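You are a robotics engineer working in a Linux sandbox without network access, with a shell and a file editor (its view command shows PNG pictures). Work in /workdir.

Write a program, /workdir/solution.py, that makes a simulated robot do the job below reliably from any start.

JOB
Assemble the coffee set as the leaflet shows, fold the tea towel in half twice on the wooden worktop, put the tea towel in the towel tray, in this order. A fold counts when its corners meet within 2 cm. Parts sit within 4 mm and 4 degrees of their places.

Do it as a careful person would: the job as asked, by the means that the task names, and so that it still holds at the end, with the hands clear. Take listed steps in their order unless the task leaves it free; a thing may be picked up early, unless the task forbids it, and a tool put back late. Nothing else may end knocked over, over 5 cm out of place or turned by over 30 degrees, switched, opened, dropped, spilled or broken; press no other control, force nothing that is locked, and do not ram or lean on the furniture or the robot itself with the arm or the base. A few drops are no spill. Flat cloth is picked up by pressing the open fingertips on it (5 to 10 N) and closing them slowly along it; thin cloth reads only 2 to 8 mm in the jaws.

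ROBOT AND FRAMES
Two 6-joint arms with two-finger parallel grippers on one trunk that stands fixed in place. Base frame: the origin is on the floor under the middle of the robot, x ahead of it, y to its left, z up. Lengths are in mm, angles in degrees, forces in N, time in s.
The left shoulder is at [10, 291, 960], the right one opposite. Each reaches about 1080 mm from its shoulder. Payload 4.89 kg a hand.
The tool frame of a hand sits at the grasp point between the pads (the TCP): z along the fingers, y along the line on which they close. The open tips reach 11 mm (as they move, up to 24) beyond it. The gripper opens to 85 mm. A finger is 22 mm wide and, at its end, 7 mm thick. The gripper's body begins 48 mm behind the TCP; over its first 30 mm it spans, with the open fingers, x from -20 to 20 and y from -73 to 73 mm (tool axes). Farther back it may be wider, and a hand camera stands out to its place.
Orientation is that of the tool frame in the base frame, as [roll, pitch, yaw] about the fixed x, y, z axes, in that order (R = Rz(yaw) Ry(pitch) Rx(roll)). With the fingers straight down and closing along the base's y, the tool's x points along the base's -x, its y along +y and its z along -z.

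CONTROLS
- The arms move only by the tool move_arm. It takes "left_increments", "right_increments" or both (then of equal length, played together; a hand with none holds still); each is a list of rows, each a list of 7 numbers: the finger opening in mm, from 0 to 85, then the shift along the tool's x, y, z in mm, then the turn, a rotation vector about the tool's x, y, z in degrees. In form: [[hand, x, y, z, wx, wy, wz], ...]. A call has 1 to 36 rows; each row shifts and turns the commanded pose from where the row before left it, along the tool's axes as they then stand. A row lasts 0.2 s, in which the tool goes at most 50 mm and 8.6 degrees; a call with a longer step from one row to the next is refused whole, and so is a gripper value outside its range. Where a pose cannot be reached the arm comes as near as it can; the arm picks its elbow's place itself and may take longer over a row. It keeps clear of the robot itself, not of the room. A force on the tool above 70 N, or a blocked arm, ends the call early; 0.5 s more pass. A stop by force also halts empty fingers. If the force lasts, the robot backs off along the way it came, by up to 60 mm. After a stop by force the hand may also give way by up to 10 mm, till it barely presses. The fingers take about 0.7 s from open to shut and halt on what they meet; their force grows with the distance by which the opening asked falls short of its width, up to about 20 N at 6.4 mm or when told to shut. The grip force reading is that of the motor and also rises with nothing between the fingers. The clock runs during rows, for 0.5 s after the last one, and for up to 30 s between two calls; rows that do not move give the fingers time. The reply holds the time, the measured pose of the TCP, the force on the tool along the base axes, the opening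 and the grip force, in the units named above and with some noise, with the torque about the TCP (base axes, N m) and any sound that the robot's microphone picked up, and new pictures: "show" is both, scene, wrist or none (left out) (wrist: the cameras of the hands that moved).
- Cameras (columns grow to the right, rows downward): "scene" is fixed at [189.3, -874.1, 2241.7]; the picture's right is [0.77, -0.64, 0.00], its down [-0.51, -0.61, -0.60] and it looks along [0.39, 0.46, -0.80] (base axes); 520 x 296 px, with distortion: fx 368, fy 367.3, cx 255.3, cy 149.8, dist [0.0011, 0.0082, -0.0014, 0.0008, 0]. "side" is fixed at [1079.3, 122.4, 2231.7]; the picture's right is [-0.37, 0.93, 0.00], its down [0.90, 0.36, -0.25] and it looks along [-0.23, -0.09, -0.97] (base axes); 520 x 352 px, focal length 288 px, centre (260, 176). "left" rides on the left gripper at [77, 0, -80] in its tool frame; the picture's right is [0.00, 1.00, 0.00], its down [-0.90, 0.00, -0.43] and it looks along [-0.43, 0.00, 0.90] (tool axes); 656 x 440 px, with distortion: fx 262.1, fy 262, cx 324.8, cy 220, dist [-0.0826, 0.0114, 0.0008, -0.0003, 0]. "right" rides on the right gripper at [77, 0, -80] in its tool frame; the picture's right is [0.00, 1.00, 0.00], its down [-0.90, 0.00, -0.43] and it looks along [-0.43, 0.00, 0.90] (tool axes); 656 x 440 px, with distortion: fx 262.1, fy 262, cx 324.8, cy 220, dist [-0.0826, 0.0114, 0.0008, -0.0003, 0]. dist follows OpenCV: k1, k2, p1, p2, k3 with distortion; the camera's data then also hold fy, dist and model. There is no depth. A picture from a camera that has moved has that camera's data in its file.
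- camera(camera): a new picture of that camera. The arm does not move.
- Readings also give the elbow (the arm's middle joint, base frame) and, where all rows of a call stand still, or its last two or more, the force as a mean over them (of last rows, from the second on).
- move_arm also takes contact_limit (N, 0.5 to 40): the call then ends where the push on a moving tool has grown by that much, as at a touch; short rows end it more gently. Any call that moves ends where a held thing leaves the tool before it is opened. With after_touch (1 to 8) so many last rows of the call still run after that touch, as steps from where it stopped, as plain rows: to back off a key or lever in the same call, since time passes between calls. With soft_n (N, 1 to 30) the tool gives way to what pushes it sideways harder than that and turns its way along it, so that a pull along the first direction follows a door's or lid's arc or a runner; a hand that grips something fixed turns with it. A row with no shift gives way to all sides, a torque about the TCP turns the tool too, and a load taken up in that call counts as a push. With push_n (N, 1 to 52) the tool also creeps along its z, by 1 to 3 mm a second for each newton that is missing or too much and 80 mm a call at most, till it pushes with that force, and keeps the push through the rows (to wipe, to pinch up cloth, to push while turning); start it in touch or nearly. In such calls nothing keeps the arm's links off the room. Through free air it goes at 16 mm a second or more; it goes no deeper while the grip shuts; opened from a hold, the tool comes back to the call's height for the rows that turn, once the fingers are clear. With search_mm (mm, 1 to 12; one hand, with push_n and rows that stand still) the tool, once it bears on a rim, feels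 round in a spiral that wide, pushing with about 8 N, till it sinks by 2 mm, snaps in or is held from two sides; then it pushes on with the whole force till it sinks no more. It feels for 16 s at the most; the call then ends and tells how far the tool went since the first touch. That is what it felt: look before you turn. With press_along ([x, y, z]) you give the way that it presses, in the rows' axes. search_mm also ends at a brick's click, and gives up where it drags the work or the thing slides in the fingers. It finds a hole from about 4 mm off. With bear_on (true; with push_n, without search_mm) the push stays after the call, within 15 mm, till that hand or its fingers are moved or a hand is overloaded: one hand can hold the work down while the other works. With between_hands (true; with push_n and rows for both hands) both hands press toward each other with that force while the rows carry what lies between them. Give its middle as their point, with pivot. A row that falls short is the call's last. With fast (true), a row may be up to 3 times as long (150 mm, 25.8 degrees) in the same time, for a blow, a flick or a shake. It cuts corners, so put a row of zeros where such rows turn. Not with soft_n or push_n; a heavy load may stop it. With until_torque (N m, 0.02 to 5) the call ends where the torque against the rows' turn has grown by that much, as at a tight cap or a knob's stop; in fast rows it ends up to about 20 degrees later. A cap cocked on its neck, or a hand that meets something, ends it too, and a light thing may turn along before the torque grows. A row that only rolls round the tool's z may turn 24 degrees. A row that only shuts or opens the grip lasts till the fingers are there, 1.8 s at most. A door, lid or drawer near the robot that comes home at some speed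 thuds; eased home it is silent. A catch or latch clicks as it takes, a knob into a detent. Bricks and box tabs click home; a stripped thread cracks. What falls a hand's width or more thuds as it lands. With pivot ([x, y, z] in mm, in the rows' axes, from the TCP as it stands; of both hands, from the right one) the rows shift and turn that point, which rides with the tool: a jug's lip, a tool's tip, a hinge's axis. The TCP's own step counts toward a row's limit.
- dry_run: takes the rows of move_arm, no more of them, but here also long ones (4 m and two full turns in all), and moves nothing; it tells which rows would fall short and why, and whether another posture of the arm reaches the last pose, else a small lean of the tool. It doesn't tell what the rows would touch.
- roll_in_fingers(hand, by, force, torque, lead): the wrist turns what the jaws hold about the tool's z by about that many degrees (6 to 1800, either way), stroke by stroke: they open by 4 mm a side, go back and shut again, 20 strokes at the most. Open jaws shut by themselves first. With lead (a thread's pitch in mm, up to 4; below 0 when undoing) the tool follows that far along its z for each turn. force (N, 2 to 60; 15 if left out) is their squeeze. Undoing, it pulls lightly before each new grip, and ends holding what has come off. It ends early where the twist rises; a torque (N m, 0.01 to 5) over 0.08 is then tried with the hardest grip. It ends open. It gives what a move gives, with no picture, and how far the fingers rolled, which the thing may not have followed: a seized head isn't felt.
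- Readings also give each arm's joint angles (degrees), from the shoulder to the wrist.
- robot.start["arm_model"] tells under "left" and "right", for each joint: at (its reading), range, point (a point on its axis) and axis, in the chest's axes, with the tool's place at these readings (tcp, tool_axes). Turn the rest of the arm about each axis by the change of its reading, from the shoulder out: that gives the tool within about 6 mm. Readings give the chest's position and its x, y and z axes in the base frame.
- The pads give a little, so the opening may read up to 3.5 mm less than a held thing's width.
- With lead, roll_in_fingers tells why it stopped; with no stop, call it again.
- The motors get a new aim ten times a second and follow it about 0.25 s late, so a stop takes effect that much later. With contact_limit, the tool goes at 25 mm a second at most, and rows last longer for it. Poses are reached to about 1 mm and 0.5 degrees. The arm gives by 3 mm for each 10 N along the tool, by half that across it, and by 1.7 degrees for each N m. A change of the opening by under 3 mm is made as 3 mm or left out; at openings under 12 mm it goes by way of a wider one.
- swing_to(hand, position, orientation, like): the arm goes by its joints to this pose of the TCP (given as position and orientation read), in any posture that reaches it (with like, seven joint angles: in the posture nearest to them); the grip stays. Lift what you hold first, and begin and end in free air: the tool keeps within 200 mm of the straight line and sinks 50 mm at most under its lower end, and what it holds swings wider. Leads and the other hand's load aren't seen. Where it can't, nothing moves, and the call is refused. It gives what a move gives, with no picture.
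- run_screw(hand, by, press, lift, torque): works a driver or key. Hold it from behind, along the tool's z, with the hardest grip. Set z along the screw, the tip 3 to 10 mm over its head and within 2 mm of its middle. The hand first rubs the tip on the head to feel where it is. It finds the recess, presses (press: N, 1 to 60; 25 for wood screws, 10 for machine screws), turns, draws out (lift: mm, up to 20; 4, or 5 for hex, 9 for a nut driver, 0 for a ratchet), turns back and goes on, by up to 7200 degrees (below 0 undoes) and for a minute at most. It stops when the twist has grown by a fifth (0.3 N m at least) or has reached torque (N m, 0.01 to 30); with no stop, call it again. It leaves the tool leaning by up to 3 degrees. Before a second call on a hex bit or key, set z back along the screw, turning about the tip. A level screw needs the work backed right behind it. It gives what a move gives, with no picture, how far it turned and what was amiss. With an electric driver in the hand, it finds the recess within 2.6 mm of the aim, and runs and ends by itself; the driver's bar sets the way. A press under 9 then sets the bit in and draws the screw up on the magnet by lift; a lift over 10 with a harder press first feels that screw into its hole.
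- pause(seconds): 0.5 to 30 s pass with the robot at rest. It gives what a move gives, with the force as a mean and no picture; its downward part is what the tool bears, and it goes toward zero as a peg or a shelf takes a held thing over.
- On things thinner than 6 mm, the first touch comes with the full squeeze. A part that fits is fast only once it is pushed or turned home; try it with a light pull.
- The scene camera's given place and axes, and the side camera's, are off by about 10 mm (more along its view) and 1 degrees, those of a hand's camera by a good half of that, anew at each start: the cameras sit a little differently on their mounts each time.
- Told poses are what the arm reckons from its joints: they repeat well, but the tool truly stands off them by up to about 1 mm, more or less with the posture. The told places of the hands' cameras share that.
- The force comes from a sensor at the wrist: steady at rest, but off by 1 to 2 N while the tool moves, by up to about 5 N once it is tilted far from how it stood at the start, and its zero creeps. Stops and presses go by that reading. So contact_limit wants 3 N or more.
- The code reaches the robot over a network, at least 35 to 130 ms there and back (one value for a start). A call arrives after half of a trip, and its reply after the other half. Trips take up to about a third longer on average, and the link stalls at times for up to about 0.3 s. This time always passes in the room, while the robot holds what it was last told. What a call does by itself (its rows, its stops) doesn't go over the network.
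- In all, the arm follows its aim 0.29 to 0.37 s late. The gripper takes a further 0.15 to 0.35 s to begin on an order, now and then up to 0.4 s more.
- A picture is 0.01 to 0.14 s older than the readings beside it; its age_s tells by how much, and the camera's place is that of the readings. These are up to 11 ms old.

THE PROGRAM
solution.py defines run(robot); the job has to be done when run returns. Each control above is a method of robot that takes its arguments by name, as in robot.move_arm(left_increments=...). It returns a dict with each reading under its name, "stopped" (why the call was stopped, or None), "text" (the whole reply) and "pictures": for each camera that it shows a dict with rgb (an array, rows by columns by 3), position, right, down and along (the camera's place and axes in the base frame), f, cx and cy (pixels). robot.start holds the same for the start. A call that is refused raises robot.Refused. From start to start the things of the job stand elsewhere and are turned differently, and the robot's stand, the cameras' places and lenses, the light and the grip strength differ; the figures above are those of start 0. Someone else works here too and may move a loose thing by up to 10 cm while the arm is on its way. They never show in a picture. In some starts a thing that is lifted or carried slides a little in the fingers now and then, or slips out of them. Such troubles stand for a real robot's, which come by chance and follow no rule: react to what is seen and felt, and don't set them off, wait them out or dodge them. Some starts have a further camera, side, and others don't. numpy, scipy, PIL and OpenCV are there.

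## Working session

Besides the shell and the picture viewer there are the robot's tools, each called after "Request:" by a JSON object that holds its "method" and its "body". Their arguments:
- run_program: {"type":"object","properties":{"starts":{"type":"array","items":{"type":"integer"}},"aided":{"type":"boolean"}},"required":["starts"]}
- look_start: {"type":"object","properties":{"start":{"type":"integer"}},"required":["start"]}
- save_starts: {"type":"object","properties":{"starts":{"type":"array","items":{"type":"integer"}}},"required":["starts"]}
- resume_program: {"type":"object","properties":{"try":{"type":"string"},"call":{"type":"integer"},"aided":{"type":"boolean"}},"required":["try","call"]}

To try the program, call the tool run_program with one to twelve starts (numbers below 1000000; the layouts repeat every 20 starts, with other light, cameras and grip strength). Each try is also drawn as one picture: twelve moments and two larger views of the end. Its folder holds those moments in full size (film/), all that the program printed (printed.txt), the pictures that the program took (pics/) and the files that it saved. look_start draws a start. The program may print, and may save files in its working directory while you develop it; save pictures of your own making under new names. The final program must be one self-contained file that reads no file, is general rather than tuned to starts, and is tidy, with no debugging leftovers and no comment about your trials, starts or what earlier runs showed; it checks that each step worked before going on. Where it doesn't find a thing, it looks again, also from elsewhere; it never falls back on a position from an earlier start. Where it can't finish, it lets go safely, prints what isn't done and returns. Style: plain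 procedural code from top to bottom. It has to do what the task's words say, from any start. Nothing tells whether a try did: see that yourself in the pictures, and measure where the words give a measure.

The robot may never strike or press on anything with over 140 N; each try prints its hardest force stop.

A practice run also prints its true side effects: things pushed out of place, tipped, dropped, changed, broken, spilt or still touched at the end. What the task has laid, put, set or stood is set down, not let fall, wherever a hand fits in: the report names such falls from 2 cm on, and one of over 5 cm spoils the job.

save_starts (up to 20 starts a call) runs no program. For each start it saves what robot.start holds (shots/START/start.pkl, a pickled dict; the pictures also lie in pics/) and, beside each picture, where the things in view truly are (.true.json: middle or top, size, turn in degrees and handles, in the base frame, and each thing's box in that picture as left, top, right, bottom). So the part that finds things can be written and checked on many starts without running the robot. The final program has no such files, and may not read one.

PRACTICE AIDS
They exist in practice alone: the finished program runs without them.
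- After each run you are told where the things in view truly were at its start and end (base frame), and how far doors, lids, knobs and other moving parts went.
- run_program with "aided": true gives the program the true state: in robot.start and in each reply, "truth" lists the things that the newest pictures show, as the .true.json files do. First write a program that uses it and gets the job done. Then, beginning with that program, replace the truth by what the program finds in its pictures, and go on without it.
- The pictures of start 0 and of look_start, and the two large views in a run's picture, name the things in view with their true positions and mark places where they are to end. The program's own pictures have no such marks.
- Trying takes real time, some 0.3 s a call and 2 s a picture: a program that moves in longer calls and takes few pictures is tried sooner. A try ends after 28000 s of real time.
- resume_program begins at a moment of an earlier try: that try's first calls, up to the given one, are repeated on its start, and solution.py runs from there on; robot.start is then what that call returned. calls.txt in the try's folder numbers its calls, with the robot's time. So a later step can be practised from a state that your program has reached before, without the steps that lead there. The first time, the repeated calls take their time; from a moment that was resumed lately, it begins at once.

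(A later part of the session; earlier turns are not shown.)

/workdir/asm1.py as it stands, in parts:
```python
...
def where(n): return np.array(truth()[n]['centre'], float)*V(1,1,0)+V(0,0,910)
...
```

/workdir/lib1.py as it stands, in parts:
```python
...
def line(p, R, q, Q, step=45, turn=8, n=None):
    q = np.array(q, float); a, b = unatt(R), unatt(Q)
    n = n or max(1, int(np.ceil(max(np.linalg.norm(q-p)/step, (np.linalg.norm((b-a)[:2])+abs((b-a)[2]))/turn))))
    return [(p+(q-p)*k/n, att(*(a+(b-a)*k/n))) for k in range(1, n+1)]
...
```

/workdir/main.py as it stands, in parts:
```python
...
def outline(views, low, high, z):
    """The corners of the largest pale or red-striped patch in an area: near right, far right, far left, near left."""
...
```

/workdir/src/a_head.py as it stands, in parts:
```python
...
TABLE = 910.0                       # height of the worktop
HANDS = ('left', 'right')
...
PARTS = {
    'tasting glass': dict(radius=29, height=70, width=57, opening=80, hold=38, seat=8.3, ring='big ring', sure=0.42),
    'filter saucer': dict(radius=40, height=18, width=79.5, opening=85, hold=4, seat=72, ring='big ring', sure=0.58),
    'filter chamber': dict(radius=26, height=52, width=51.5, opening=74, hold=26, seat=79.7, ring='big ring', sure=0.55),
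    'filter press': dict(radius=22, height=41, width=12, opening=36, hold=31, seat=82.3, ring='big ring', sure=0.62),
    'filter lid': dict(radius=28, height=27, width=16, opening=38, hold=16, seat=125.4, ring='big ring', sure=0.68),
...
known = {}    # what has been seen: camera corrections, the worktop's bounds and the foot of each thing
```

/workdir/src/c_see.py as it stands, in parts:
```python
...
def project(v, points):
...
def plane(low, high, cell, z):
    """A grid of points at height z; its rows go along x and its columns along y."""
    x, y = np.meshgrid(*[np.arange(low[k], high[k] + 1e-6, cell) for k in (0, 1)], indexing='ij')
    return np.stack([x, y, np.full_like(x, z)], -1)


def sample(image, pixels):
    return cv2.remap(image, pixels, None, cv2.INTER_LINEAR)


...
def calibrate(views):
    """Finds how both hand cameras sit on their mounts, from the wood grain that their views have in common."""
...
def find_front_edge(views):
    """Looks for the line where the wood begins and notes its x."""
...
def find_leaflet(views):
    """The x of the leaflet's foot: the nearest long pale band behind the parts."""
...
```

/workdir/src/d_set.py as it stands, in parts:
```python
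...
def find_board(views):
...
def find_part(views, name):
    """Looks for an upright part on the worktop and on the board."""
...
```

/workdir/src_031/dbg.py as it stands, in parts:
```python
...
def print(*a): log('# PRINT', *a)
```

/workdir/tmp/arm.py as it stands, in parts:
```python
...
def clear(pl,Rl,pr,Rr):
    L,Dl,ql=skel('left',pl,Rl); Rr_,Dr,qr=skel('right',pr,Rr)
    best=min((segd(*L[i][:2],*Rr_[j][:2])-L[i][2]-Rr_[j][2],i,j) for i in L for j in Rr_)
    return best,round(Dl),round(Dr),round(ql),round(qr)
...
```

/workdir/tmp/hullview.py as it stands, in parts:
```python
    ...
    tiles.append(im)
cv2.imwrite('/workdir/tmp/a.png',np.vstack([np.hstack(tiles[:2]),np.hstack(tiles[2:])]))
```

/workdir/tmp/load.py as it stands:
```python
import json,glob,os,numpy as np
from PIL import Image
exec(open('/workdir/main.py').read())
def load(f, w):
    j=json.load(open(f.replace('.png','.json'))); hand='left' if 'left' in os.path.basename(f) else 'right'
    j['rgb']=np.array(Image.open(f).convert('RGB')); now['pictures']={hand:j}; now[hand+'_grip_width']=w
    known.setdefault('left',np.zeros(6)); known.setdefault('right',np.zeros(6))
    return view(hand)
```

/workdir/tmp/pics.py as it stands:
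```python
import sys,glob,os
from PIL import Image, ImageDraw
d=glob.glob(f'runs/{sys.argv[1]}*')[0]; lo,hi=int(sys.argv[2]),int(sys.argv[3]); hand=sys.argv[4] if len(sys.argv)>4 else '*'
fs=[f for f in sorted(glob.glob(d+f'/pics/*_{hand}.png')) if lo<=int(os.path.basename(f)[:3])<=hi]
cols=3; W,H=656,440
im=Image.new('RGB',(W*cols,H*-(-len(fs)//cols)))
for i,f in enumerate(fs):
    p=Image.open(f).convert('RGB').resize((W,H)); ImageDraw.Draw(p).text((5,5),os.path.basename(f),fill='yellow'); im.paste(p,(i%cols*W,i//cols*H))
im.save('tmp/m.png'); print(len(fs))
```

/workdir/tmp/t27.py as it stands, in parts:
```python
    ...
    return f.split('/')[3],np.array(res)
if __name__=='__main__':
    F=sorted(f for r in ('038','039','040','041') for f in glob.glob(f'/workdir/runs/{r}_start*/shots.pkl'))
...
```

```bash
cd /workdir && python3 - <<'E'
import glob,re,numpy as np
out=[];n=0
for f in sorted(glob.glob('runs/*/log.txt')):
    for l in open(f):
        m=re.search(r'# set_down (\w+ \w+).*in hand \[(.*?)\] held \[(.*?)\] tilt (\S+) w (\S+)',l)
        if m:
            a=np.array(m.group(2).split(),float);b=np.array(m.group(3).split(),float); n+=1
            if np.abs(a-b).max()>4: out.append((f[5:18],m.group(1),(a-b).round(1),m.group(4),m.group(5)))
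print(n)
for o in out: print(*o)
E
python3 tmp/pics.py 065_start1202 85 200 left
```

```text
569
021_start41/l milk pot [ 0.3 -0.5 11.3] 1 36.4
021_start45/l milk pot [ 0.2 -1.1 15.2] 1 36.4
021_start49/l filter lid [34.  29.9 64.6] 0 7.2
028_start245/ filter press [-1.4 -0.4  6.8] 0 11.5
028_start255/ milk pot [ 1.   0.1 12.1] 0 36.3
039_start752/ filter chamber [-0.4 -0.1  6.8] 1 51.5
039_start765/ filter press [-0.1 -0.   5.2] 0 11.6
039_start777/ filter press [ 6.9  6.4 82.4] 0 4.8
061_start979/ filter chamber [18.5 -7.1 81. ] 0 40.4
064_start2124 filter lid [-0.9 -0.8  4.1] 1 15.7
064_start2127 milk pot [ 0.6 -0.5 11.2] 0 36.5
064_start2138 filter press [-23.5  56.8 144.7] 22 2.3
14
```

View /workdir/runs/065_start1202/film.png

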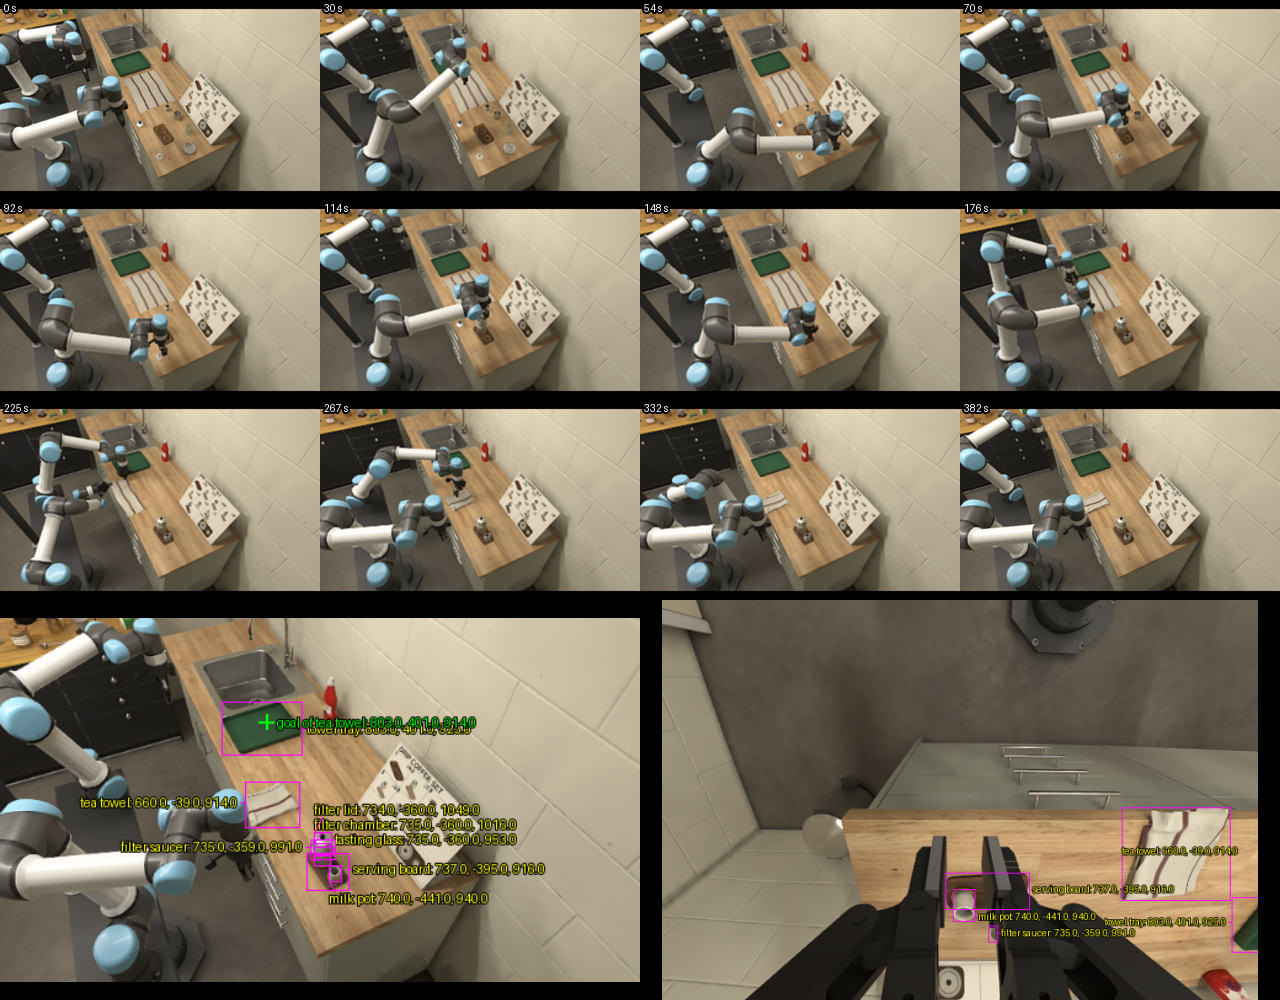

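```bash
cd /workdir && cat > tmp/rect2.py <<'E'
import sys
exec(open('/workdir/tmp/load.py').read())
# rect2.py run:picno:x:y ...
tiles=[]
for a in sys.argv[1:]:
    r,n,x,y=a.split(':'); f=glob.glob(f'/workdir/runs/{r}*/pics/{int(n):03d}_left.png')[0]
    v=load(f,85); x,y=float(x),float(y)
    P=plane((x-150,y-130),(x+150,y+130),0.6,TABLE+8)[::-1,::-1]
    im=sample(v['rgb'],project(v,P)).copy()
    cv2.putText(im,a,(5,15),0,0.5,(255,255,0),1); cv2.line(im,(5,25),(5+33,25),(255,255,0),2)
    tiles.append(im)
while len(tiles)%4: tiles.append(tiles[0]*0)
Image.fromarray(np.vstack([np.hstack(tiles[i:i+4]) for i in range(0,len(tiles),4)])).save('/workdir/tmp/a.png')
E
for s in 1202 1200 1209; do ls runs/065_start$s/pics/*left.png | tail -n 16 | xargs -n1 basename | tr '\n' ' '; echo; done; tail -n 60 runs/065_start1202/calls.txt | tr '\n' ';'
```

```text
005_left.png 007_left.png 095_left.png 102_left.png 111_left.png 128_left.png 129_left.png 137_left.png 138_left.png 139_left.png 153_left.png 154_left.png 155_left.png 169_left.png 170_left.png 171_left.png 
000_left.png 001_left.png 002_left.png 004_left.png 005_left.png 007_left.png 090_left.png 096_left.png 105_left.png 124_left.png 125_left.png 132_left.png 133_left.png 134_left.png 152_left.png 154_left.png 
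000_left.png 001_left.png 002_left.png 004_left.png 005_left.png 007_left.png 106_left.png 112_left.png 121_left.png 141_left.png 143_left.png 150_left.png 151_left.png 152_left.png 170_left.png 171_left.png 
90 220.8 s move_arm;91 222.4 s move_arm;92 225.2 s move_arm;93 233.0 s move_arm;94 234.4 s move_arm;95 236.5 s move_arm;96 237.8 s move_arm;97 240.0 s move_arm;98 245.8 s move_arm;99 249.6 s move_arm;100 252.3 s move_arm;101 255.9 s move_arm;102 257.5 s move_arm;103 259.1 s move_arm;104 265.4 s move_arm;105 267.2 s move_arm;106 270.9 s move_arm;107 274.1 s move_arm;108 275.9 s move_arm;109 278.4 s move_arm;110 280.0 s move_arm;111 281.6 s move_arm;112 284.1 s move_arm;113 285.9 s move_arm;114 291.5 s move_arm;115 292.8 s move_arm;116 295.3 s move_arm;117 297.5 s move_arm;118 298.9 s move_arm;119 304.0 s move_arm;120 308.4 s move_arm;121 311.8 s move_arm;122 313.6 s move_arm;123 316.0 s move_arm;124 317.6 s move_arm;125 319.2 s move_arm;126 320.2 s move_arm;127 322.0 s move_arm;128 327.6 s move_arm;129 328.9 s move_arm;130 331.5 s move_arm;131 333.9 s move_arm;132 335.4 s move_arm;133 340.7 s move_arm;134 345.1 s move_arm;135 348.5 s move_arm;136 350.3 s move_arm;137 352.7 s move_arm;138 354.3 s move_arm;139 355.9 s move_arm;140 356.9 s move_arm;141 358.6 s move_arm;142 364.2 s move_arm;143 365.6 s move_arm;144 368.1 s move_arm;145 370.3 s move_arm;146 371.6 s move_arm;147 376.8 s move_arm;148 377.8 s move_arm;149 382.0 s move_arm;
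```

```bash
cd /workdir && python3 tmp/rect2.py 065_start1202:128:660:-70 065_start1202:138:700:-40 065_start1202:154:660:-40 065_start1202:170:660:-40 065_start1200:124:650:-20 065_start1200:133:700:10 065_start1200:134:700:10 065_start1200:152:823:460 065_start1209:141:700:-20 065_start1209:143:700:-20 065_start1209:151:750:10 065_start1209:170:811:447
```

```text
(no output)
```

View /workdir/tmp/a.png

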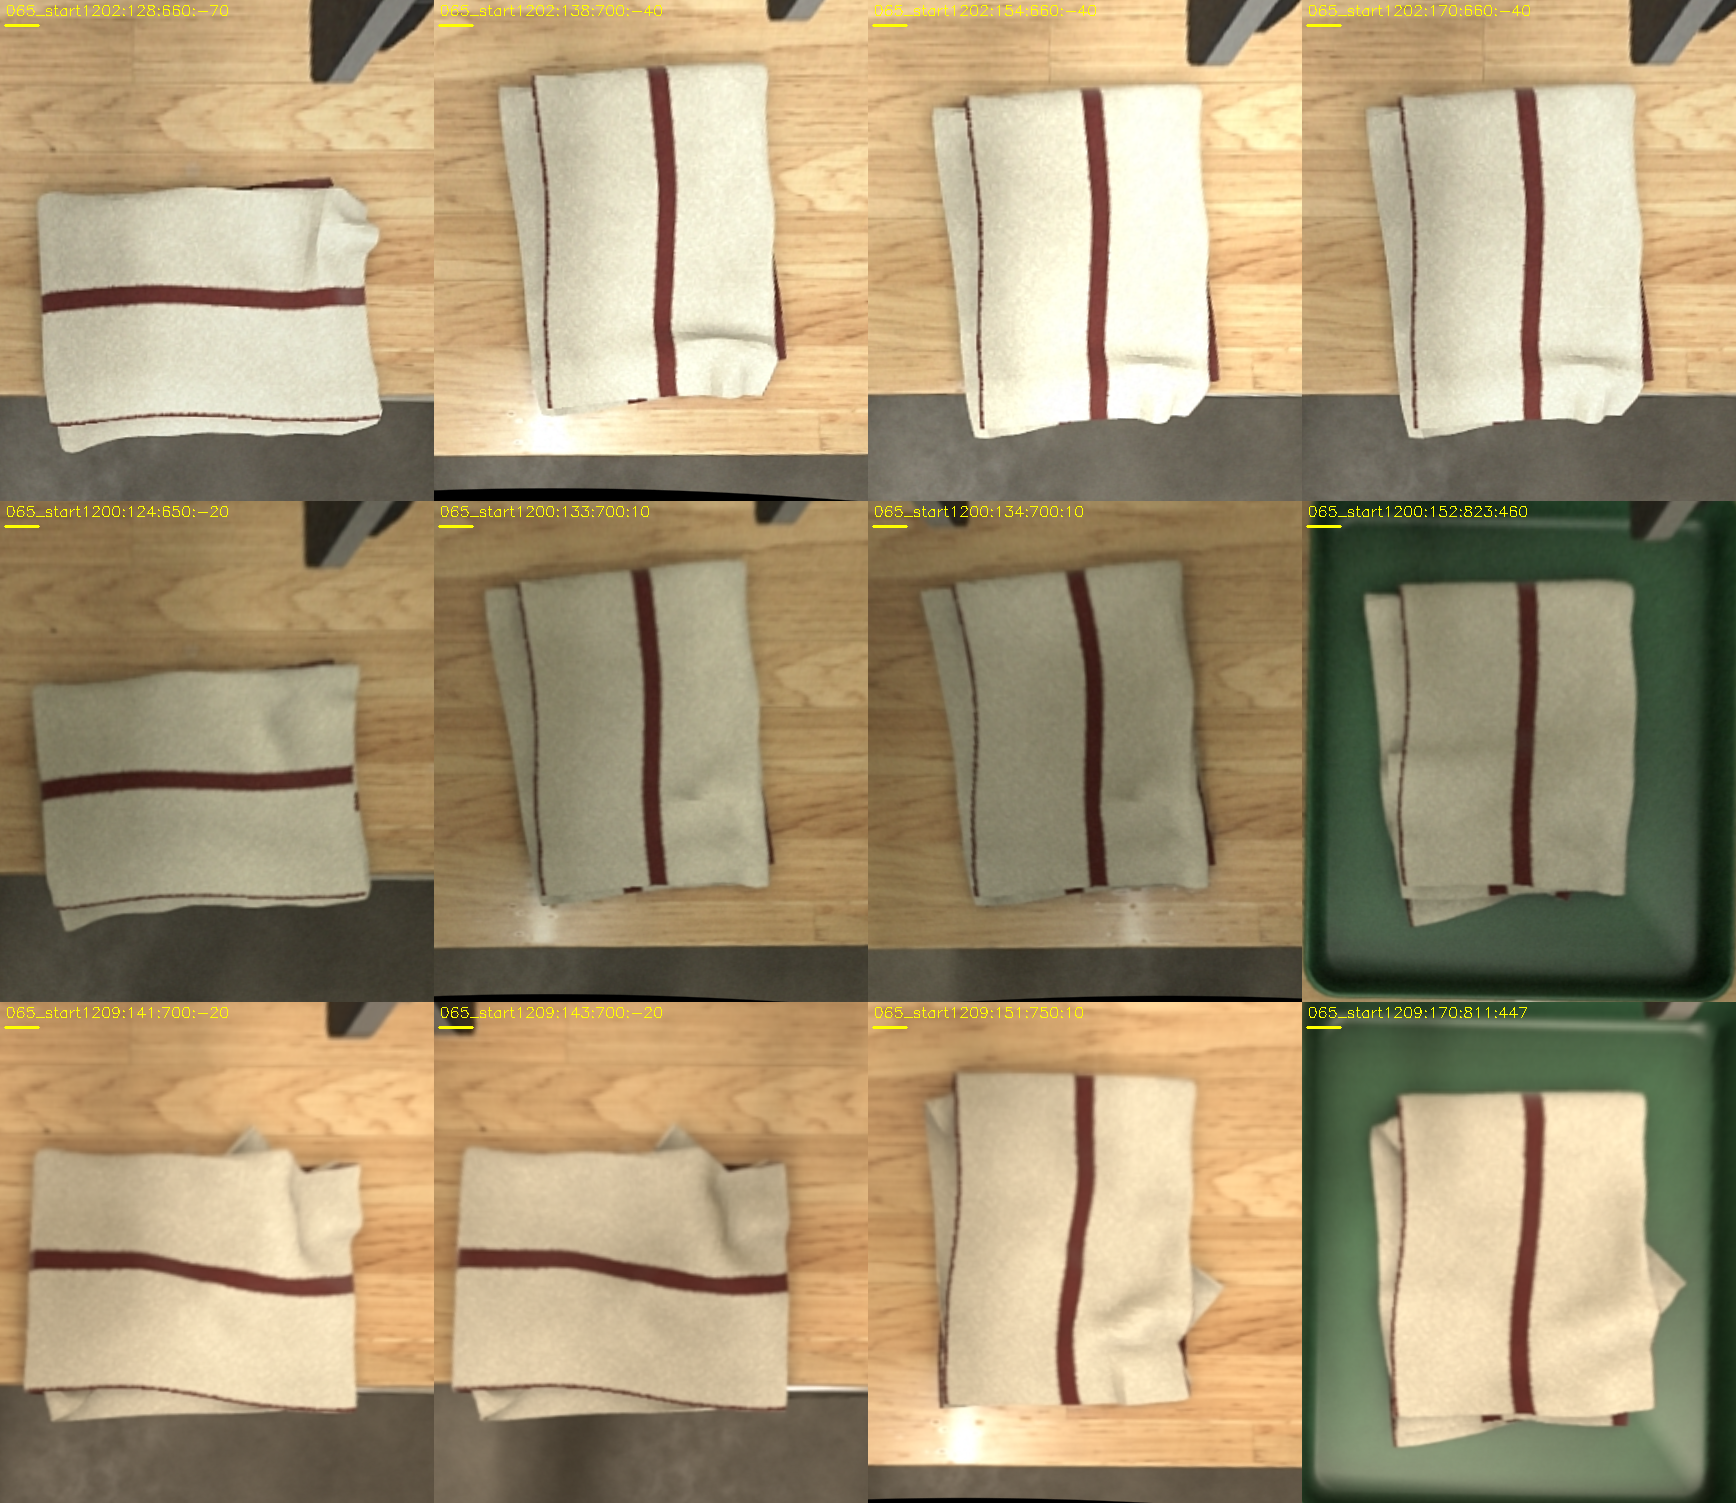

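```bash
cd /workdir && python3 - <<'E'
exec(open('/workdir/tmp/load.py').read())
tiles=[]
for r,n,x,y in (('065_start1209',112,740,210),('065_start1209',121,680,210),('065_start1211',0,680,210),('065_start1219',0,630,260)):
    fs=sorted(glob.glob(f'/workdir/runs/{r}/pics/*_left.png'))
    f=[k for k in fs if int(os.path.basename(k)[:3])==n][0] if n else [k for k in fs if os.path.exists(k.replace('left','right'))][-1]
    v=load(f,85)
    P=plane((x-130,y-130),(x+130,y+130),0.6,TABLE+7)[::-1,::-1]
    im=sample(v['rgb'],project(v,P)).copy(); cv2.putText(im,r+' '+os.path.basename(f),(5,15),0,0.5,(255,255,0),1); tiles.append(im)
Image.fromarray(np.hstack(tiles)).save('/workdir/tmp/a.png')
E
sed -n 84,112p runs/065_start1209/calls.txt | tr '\n' ';'; ls runs/065_start1209/film; grep -h "take_hems right ->" runs/06[1-4]*/log.txt | sed 's/.*cpu//' | tr '\n' ' '
```

```text
84 183.6 s move_arm;85 187.4 s move_arm;86 189.0 s move_arm;87 192.8 s move_arm;88 197.2 s move_arm;89 198.8 s move_arm;90 203.4 s move_arm;91 208.6 s move_arm;92 210.1 s move_arm;93 213.1 s move_arm;94 217.7 s move_arm;95 224.7 s move_arm;96 226.6 s move_arm;97 229.2 s move_arm;98 231.0 s move_arm;99 233.2 s move_arm;100 234.7 s move_arm;101 237.5 s move_arm;102 239.1 s move_arm;103 240.7 s move_arm;104 243.5 s move_arm;105 251.2 s move_arm;106 252.8 s move_arm;107 254.7 s move_arm;108 256.1 s move_arm;109 258.3 s move_arm;110 264.1 s move_arm;111 267.9 s move_arm;112 269.7 s move_arm;00_0s.png
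01_30s.png
02_53s.png
03_73s.png
04_90s.png
05_106s.png
06_137s.png
07_164s.png
08_197s.png
09_238s.png
10_301s.png
11_351s.png
 0.0 (2.4, '')  0.0 (2.3, '')  0.0 (2.2, '')  0.0 (2.3, '')  0.0 (2.5, '')  0.0 (2.3, '')  0.0 (2.4, '')  0.0 (2.4, '')  0.0 (2.4, '')  0.0 (2.5, '')  0.0 (2.3, '')  0.0 (2.3, '')  0.0 (2.4, '')  0.0 (2.4, '')  0.0 (2.4, '')  0.0 (2.3, '')  0.0 (2.4, '')  0.0 (2.4, '')  0.0 (2.4, '')  0.0 (2.5, '')  0.0 (2.5, '')  0.0 (2.4, '')  0.0 (2.4, '')  0.0 (2.3, '')  0.0 (2.3, '')  0.0 (2.4, '')  0.0 (2.3, '')  0.0 (2.6, '')  0.0 (2.5, '')  0.0 (2.6, '')  0.0 (2.4, '')  0.0 (2.4, '')  0.0 (2.4, '')  0.0 (2.3, '')  0.0 (2.5, '')  0.0 (2.4, '')  0.0 (2.4, '')  0.0 (2.5, '')  0.0 (2.5, '')  0.0 (2.5, '')  0.0 (2.3, '')  0.0 (2.3, '')  0.0 (2.4, '')  0.0 (2.5, '')  0.0 (2.3, '')  0.0 (2.3, '')  0.0 (2.3, '')  0.0 (2.3, '') 
```

View /workdir/tmp/a.png

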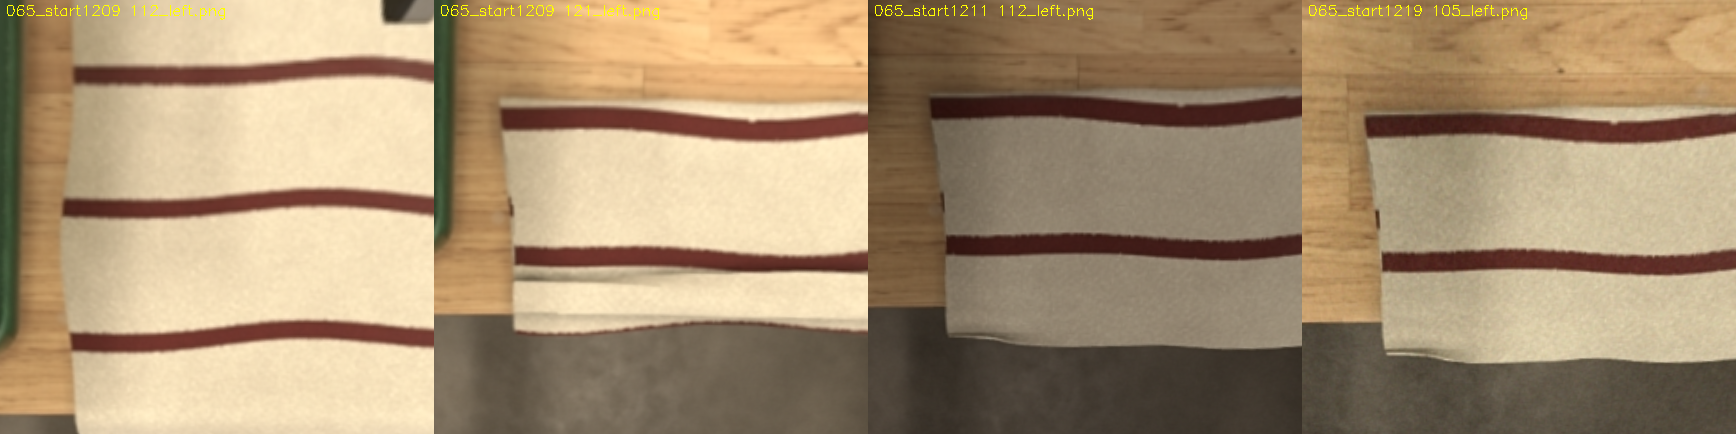

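```bash
cd /workdir && cat > tmp/replay.py <<'E'
import sys
exec(open('/workdir/tmp/load.py').read())
np.set_printoptions(precision=1,suppress=True,linewidth=200)
def setup(r):
    d=glob.glob(f'/workdir/runs/{r}*')[0]
    known.clear()
    fs=[f for f in sorted(glob.glob(d+'/pics/*_left.png')) if os.path.exists(f.replace('left','right')) and not f.endswith('000_left.png')]
    views=[load(f.replace('left',h),85) for f in fs[:5] for h in HANDS]
    calibrate(views); find_front_edge(views); [find_part(views,n) for n in PARTS]; find_board(views); known['leaflet']=find_leaflet(views)
    return fs[5:]
if __name__=='__main__':
    rows=[]
    for r,y in (a.split(':') for a in sys.argv[1:]):
        y=float(y); fs=setup(r); tiles=[]
        for f in fs[1:3]:
            vs=[load(f.replace('left',h),85) for h in HANDS]
            c=outline(vs,(known['edge']-45,y-330),(known['leaflet']-10,y+330),TABLE+2); print(r,os.path.basename(f),known['edge'],known['leaflet'],c[:,:2].tolist())
            P=plane((known['edge']-60,y-240),(known['edge']+320,y+240),0.6,TABLE+2)[::-1,::-1]
            ims=[sample(v['rgb'],project(v,P)) for v in vs]; im=np.where((P[...,1]>y)[...,None],ims[0],ims[1]).copy()
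            for k in c: cv2.circle(im,(int((P[0,0,1]-k[1])/0.6),int((P[0,0,0]-k[0])/0.6)),3,(0,0,255),-1)
            tiles.append(im)
        rows.append(np.hstack(tiles))
    Image.fromarray(np.vstack(rows)).save('/workdir/tmp/a.png')
E
python3 tmp/replay.py 065_start1209:91 065_start1211:91
```

```text
065_start1209 112_left.png 625.0 1026.0 [[613.3, -108.55], [895.35, -106.1], [893.8, 294.5], [611.45, 292.75]]
065_start1209 121_left.png 625.0 1026.0 [[612.7, -112.5], [756.5, -108.9], [755.95, 298.1], [614.8, 290.1]]
065_start1211 103_left.png 624.0 999.5 [[613.7, -106.4], [896.5, -104.7], [893.95, 296.5], [610.8, 291.75]]
065_start1211 112_left.png 624.0 999.5 [[613.1, -110.55], [756.0, -104.15], [753.35, 299.9], [606.75, 292.5]]
```

View /workdir/tmp/a.png

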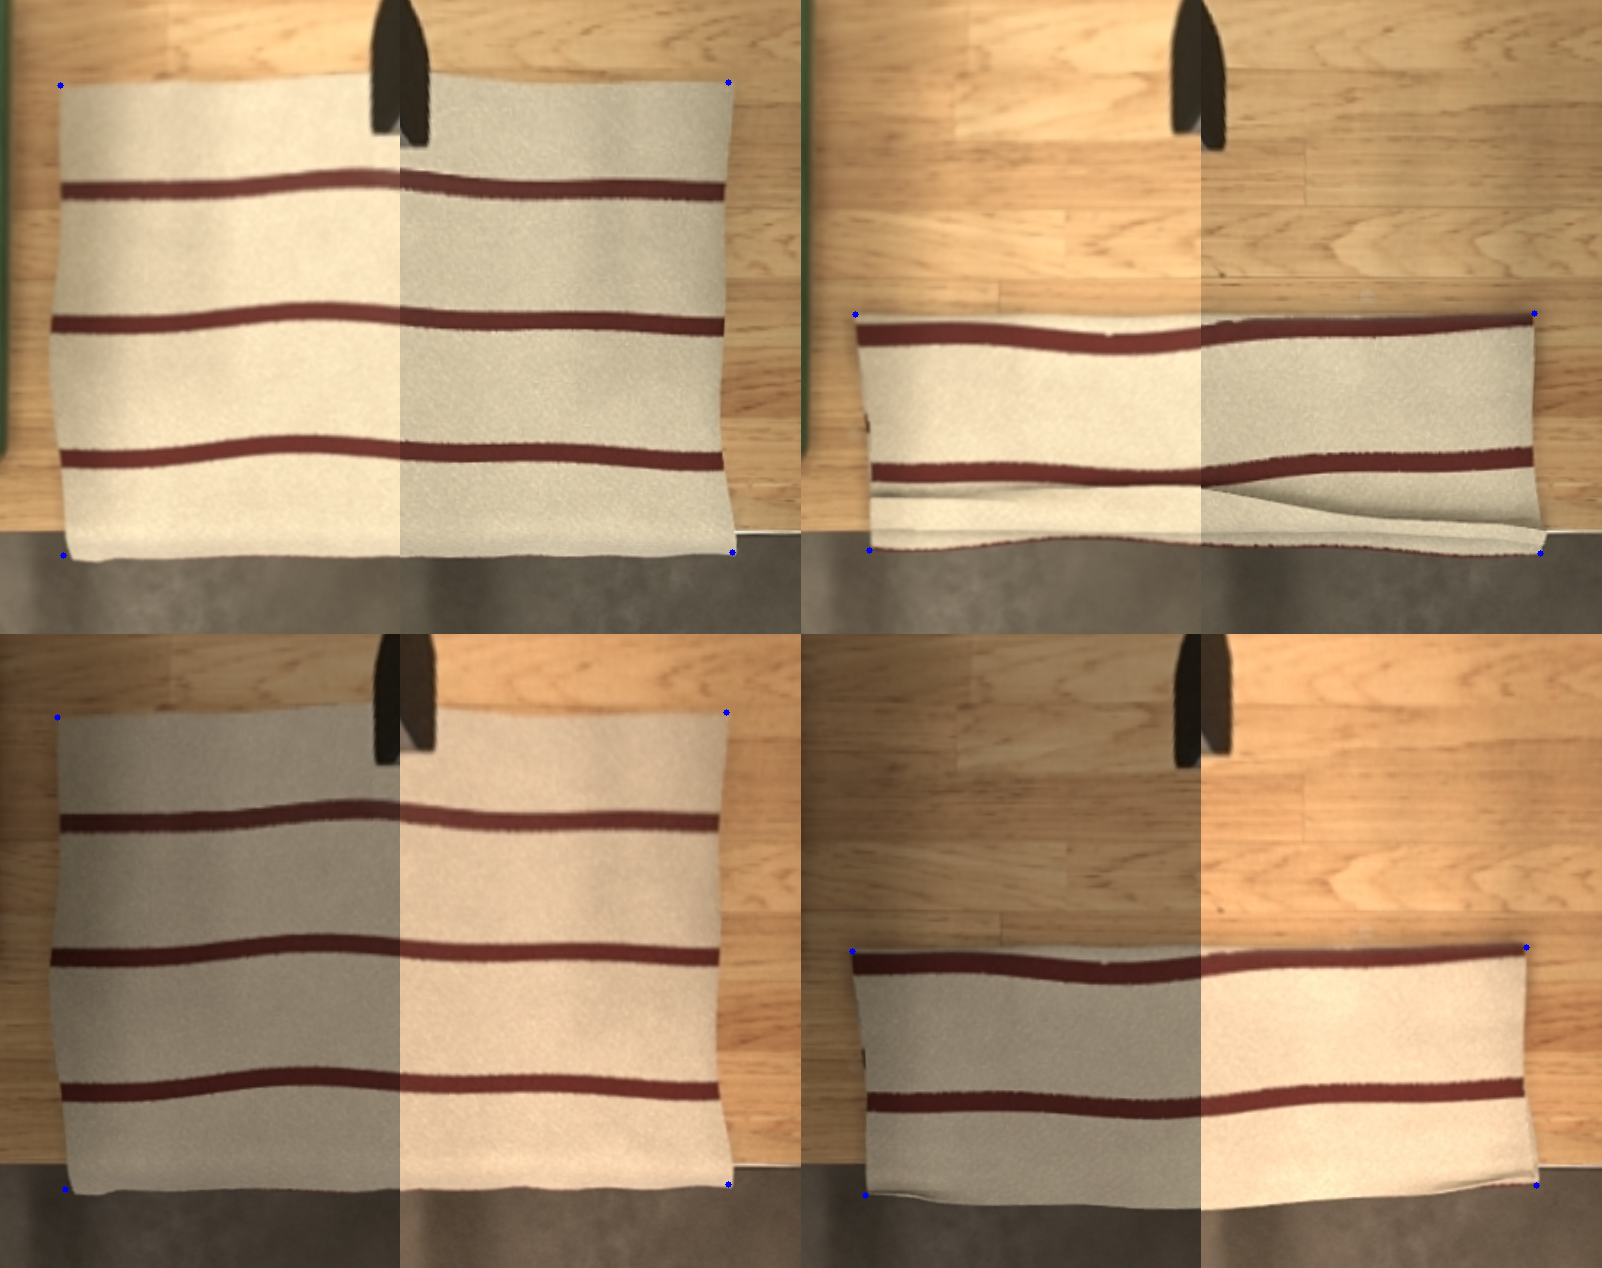

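```bash
cd /workdir && python3 - <<'E'
import glob,re,numpy as np,collections
rows=collections.defaultdict(list)
for f in sorted(glob.glob('runs/0[3-6]*/log.txt')):
    r=int(f[5:8]); 
    if r<33: continue
    no=int(re.search(r'start(\d+)',f).group(1)); L=open(f).read().split('\n')
    for i,l in enumerate(L):
        m=re.search(r'# pinch \[left,right\] 36 -> (\w+).*\[(.*), (.*)\]',l)
        if m:
            nxt=[k for k in L[i:] if 'see_towel' in k]
            t=re.search(r'c1\((.*?)\).*c2-c3\((.*?)\) top (\d+)',nxt[0]) if nxt else None
            rows[no%20].append((r,no,float(m.group(2)),float(m.group(3)),t.groups() if t else None))
for k in sorted(rows):
    a=rows[k]; print(k,len(a),'L',np.percentile([x[2] for x in a],(0,50,100)),'R',np.percentile([x[3] for x in a],(0,50,100)))
    for x in a:
        if k in (9,11,19) or not x[4] or int(x[4][2])>17 or abs(int(x[4][1].split(',')[0]))>10 or int(x[4][0].split(',')[0])>13: print('   ',x)
E
```

```text
0 53 L [1.9 2.1 3.5] R [1.9 2.1 2.8]
    (36, 560, 2.1, 2.1, ('+4,+1,9', '-12,-4,-1', '16'))
    (36, 580, 2.4, 2.4, ('+8,+0,10', '-11,-5,2', '15'))
    (36, 600, 2.0, 2.0, ('+6,+0,7', '-12,-5,0', '15'))
    (54, 540, 2.0, 2.0, ('+13,-2,11', '-11,-7,3', '15'))
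    (54, 560, 2.1, 2.8, ('+6,+0,8', '-14,-6,-3', '15'))
1 5 L [2.  2.1 2.4] R [2.  2.1 2.4]
2 41 L [1.9 2.  3.6] R [1.9 2.  3.6]
    (36, 562, 1.9, 1.9, ('+5,+0,7', '-11,-5,2', '15'))
    (54, 542, 2.4, 2.4, ('+8,-2,9', '-12,-7,1', '15'))
    (54, 562, 1.9, 1.9, ('+11,-1,10', '-13,-7,1', '15'))
3 5 L [1.9 2.  2.4] R [1.9 2.  2.8]
4 4 L [1.9  2.05 2.4 ] R [1.9  2.05 2.1 ]
5 5 L [1.9 2.  2.1] R [1.9 2.  2.1]
6 49 L [1.9 2.  3.5] R [1.9 2.1 2.9]
    (36, 546, 2.2, 2.2, ('+11,-1,10', '-13,-6,1', '15'))
    (36, 566, 1.9, 1.9, ('+6,+0,7', '-11,-4,2', '15'))
    (36, 586, 2.0, 2.0, ('+6,+0,7', '-11,-5,-2', '15'))
    (54, 546, 2.2, 2.5, ('+13,-2,11', '-15,-8,-2', '15'))
    (54, 566, 1.9, 1.9, ('+13,-1,11', '-12,-6,2', '15'))
7 3 L [1.9 1.9 2.1] R [1.9 1.9 2.1]
8 5 L [1.9 2.  4. ] R [1.9 2.  2. ]
9 5 L [1.9 2.  2.4] R [1.9 2.  2. ]
    (35, 509, 2.4, 2.0, ('+0,+1,5', '-10,-1,4', '15'))
    (38, 749, 2.0, 2.0, ('-2,+3,2', '-9,-1,3', '15'))
    (39, 749, 2.0, 2.0, ('+1,+3,6', '-8,-1,3', '16'))
    (61, 989, 2.4, 2.0, ('+0,+1,5', '-12,-2,2', '15'))
    (64, 2129, 1.9, 1.9, ('+7,+1,9', '-10,-3,3', '15'))
10 3 L [2.1 2.1 2.5] R [2.1 2.1 2.5]
11 5 L [1.9 2.2 2.5] R [1.9 2.1 2.2]
    (35, 511, 2.5, 2.1, ('-1,+2,6', '-11,-2,3', '15'))
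    (38, 751, 2.1, 2.1, ('+4,+3,8', '-6,-1,7', '15'))
    (39, 771, 2.2, 2.2, ('-2,+3,4', '-11,+0,2', '15'))
    (61, 971, 1.9, 1.9, ('-1,+1,3', '-9,-2,4', '15'))
    (64, 2131, 2.5, 2.1, ('+5,+1,7', '-6,-3,8', '15'))
12 3 L [1.9 1.9 2. ] R [1.9 1.9 2. ]
13 5 L [1.9 1.9 2. ] R [1.9 1.9 2. ]
15 12 L [1.9 2.  3.4] R [1.9 2.  2.4]
    (54, 555, 2.1, 2.1, ('+11,-1,11', '-13,-7,2', '15'))
    (54, 575, 1.9, 1.9, ('+12,-1,11', '-13,-6,4', '15'))
16 1 L [2.3 2.3 2.3] R [2.3 2.3 2.3]
17 4 L [1.9 2.2 3.2] R [1.9 2.3 2.8]
18 1 L [2.3 2.3 2.3] R [2.3 2.3 2.3]
19 4 L [2.   2.15 2.3 ] R [2.   2.15 2.3 ]
    (35, 519, 2.0, 2.0, ('+4,+3,9', '-6,+0,5', '15'))
    (38, 759, 2.0, 2.0, ('+7,+4,10', '+2,-1,12', '16'))
    (61, 979, 2.3, 2.3, ('+3,+4,7', '+1,+1,8', '16'))
    (64, 2139, 2.3, 2.3, ('+6,+3,8', '-2,+0,6', '16'))
```

```bash
cd /workdir && python3 - <<'E'
import glob,numpy as np
for d in sorted(glob.glob('runs/065_*')):
    t=np.array([float(l.split()[1]) for l in open(d+'/calls.txt')]); dt=np.diff(np.r_[0,t])
    print(d[-4:],len(t),' '.join('%.1f'%x for x in dt[-62:]))
E
grep -h -A1 "pinch \[left,right\]" runs/064_start2129/log.txt runs/064_start2131/log.txt | cut -c1-80
```

```text
1200 122 2.1 5.8 2.4 1.4 1.5 1.2 1.6 2.8 3.2 4.5 1.5 4.2 1.6 3.8 4.0 1.6 4.9 5.2 1.3 3.0 4.6 6.9 1.8 2.5 2.0 2.1 1.6 2.7 7.6 0.9 2.1 1.9 1.4 2.2 5.7 3.7 1.8 2.7 1.5 1.6 6.3 1.8 3.7 3.4 1.8 2.5 1.5 1.5 2.8 1.7 5.7 1.5 2.5 2.2 7.9 6.8 8.0 1.3 4.2 4.5 1.8 2.8
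1202 149 2.5 2.4 2.1 1.6 2.8 7.8 1.4 2.1 1.3 2.2 5.8 3.8 2.7 3.6 1.6 1.6 6.3 1.8 3.7 3.2 1.8 2.5 1.6 1.6 2.5 1.8 5.6 1.3 2.5 2.2 1.4 5.1 4.4 3.4 1.8 2.4 1.6 1.6 1.0 1.8 5.6 1.3 2.6 2.4 1.5 5.3 4.4 3.4 1.8 2.4 1.6 1.6 1.0 1.7 5.6 1.4 2.5 2.2 1.3 5.2 1.0 4.2
1206 124 2.4 1.4 1.5 1.2 1.7 2.6 3.2 4.6 1.5 3.8 1.5 3.8 4.0 1.5 8.6 5.1 1.6 2.9 4.6 6.9 1.8 2.5 2.2 2.1 2.0 2.1 2.2 1.6 2.7 7.6 1.3 2.0 1.3 2.2 5.7 3.8 1.8 2.6 1.6 1.5 6.5 1.7 3.6 3.2 1.9 2.4 1.6 1.5 2.6 1.7 5.6 1.5 2.5 1.9 8.0 6.3 8.0 1.4 4.1 4.6 1.8 2.6
1209 137 2.4 1.4 1.6 1.2 1.7 2.2 3.2 4.6 1.6 3.8 1.6 3.8 4.4 1.6 4.6 5.2 1.5 3.0 4.6 7.0 1.9 2.6 1.8 2.2 1.5 2.8 1.6 1.6 2.8 7.7 1.6 1.9 1.4 2.2 5.8 3.8 1.8 2.7 1.6 1.5 6.0 1.8 3.6 3.2 1.8 2.5 1.6 1.5 3.0 1.8 5.6 1.4 2.6 1.9 8.0 6.2 8.0 1.4 4.2 4.6 1.8 2.9
1210 148 3.6 3.5 3.4 4.3 1.6 2.1 2.0 3.7 3.5 1.8 1.1 1.4 1.2 1.4 1.1 1.5 1.1 1.5 1.1 1.5 1.1 1.5 1.3 1.3 1.2 1.5 2.7 1.3 3.3 3.6 3.5 3.2 4.1 1.6 2.1 2.0 3.7 3.5 2.2 1.5 1.3 1.1 1.5 2.6 1.3 3.3 3.6 3.5 3.4 4.0 1.7 2.0 2.2 3.8 3.5 2.1 1.3 1.4 1.1 1.7 2.1 3.1
1211 127 1.4 1.2 1.9 1.4 1.5 1.2 1.6 1.9 3.2 4.7 1.7 3.9 1.5 3.9 4.3 1.6 9.0 5.2 1.4 3.0 4.6 6.9 1.8 2.6 2.2 2.2 1.6 2.8 8.0 1.4 2.0 1.7 2.1 6.0 3.8 1.8 2.7 1.6 1.6 6.2 1.8 3.8 3.4 1.8 2.5 1.6 1.6 1.6 2.8 1.8 5.6 1.4 2.5 2.4 8.1 7.0 8.0 1.4 4.2 4.6 1.8 3.1
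1212 140 3.9 1.6 8.3 5.2 1.3 3.0 4.5 7.0 1.8 2.5 1.8 2.1 1.6 2.7 7.6 1.3 2.0 1.3 2.2 5.9 3.7 1.8 2.6 1.6 1.5 6.3 1.8 4.2 3.7 1.8 2.4 1.6 1.5 2.0 1.7 5.6 1.4 2.6 2.2 1.3 5.1 4.4 4.0 1.8 2.4 1.5 1.6 1.7 1.8 5.5 1.4 2.5 2.3 8.0 8.0 0.9 7.9 1.4 4.1 4.6 1.8 3.7
1214 137 3.7 4.0 1.6 4.3 5.4 1.6 2.9 4.6 6.9 1.9 2.6 1.7 2.2 1.5 2.8 7.5 1.6 1.9 1.4 2.1 6.0 3.7 1.8 2.8 1.6 1.5 6.2 1.7 3.8 3.4 1.8 2.4 1.6 1.5 2.6 1.8 5.6 1.3 2.6 2.3 1.4 5.1 4.4 3.4 1.7 2.5 1.5 1.6 1.1 1.8 5.5 1.5 2.5 2.2 7.9 6.8 7.7 1.6 4.1 4.6 1.7 2.7
1215 125 1.1 1.6 1.1 1.8 1.3 1.6 1.1 1.7 3.5 4.0 4.5 1.5 3.7 1.6 3.7 3.9 1.5 4.1 5.3 1.3 2.9 4.6 6.9 1.8 2.5 2.3 2.1 1.5 2.7 7.6 1.3 1.9 1.5 2.1 5.9 3.7 1.9 2.5 1.6 1.5 6.0 1.7 3.5 3.1 1.8 2.4 1.5 1.5 2.7 1.7 5.6 1.3 2.5 1.9 7.9 6.1 7.9 1.3 4.2 4.5 1.7 2.6
1217 139 3.7 3.9 1.4 3.7 5.1 1.5 2.8 4.5 6.9 1.7 2.4 2.3 2.1 1.5 2.9 7.5 1.5 1.8 1.3 2.1 5.7 3.7 1.6 2.6 1.5 1.5 6.3 1.6 4.1 3.7 1.7 2.4 1.5 1.5 2.0 1.7 5.5 1.3 2.4 2.1 1.5 5.1 4.3 3.7 1.7 2.3 1.5 1.5 1.5 1.7 5.4 1.3 2.5 1.9 7.9 7.4 7.9 1.3 4.1 4.5 1.6 2.6
1219 135 3.7 4.0 1.6 17.7 5.2 1.3 3.0 4.5 7.0 1.7 2.6 2.2 2.1 1.6 2.7 7.7 1.4 1.9 1.4 2.1 5.8 3.8 1.8 2.6 1.5 1.6 6.2 1.8 4.2 3.8 1.8 2.4 1.6 1.5 2.0 1.7 5.6 1.3 2.6 2.1 1.4 5.1 4.6 3.8 1.7 2.5 1.5 1.6 1.8 1.7 5.6 1.4 2.6 2.3 8.0 7.5 8.0 1.3 4.2 4.5 1.8 2.9
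1221 141 3.9 1.6 3.7 5.1 1.3 3.0 4.5 7.0 1.9 2.5 2.1 2.2 1.5 2.7 7.5 1.6 1.9 1.3 2.1 5.7 3.8 1.7 2.6 1.6 1.5 6.1 1.8 3.7 3.3 1.8 2.4 1.5 1.5 2.0 1.7 5.5 1.3 2.5 2.4 1.5 5.1 4.3 3.6 1.7 2.6 1.6 1.5 1.5 1.7 1.8 5.5 1.3 2.5 2.3 8.0 6.9 7.9 1.3 4.2 4.5 1.7 2.8
 181.1 # pinch [left,right] 36 -> True cpu 0.0 [1.9, 1.9]
 186.2 # carry -> True cpu 0.0 
--
 188.6 # pinch [left,right] 36 -> True cpu 0.1 [2.5, 2.1]
 193.8 # carry -> True cpu 0.0 
```

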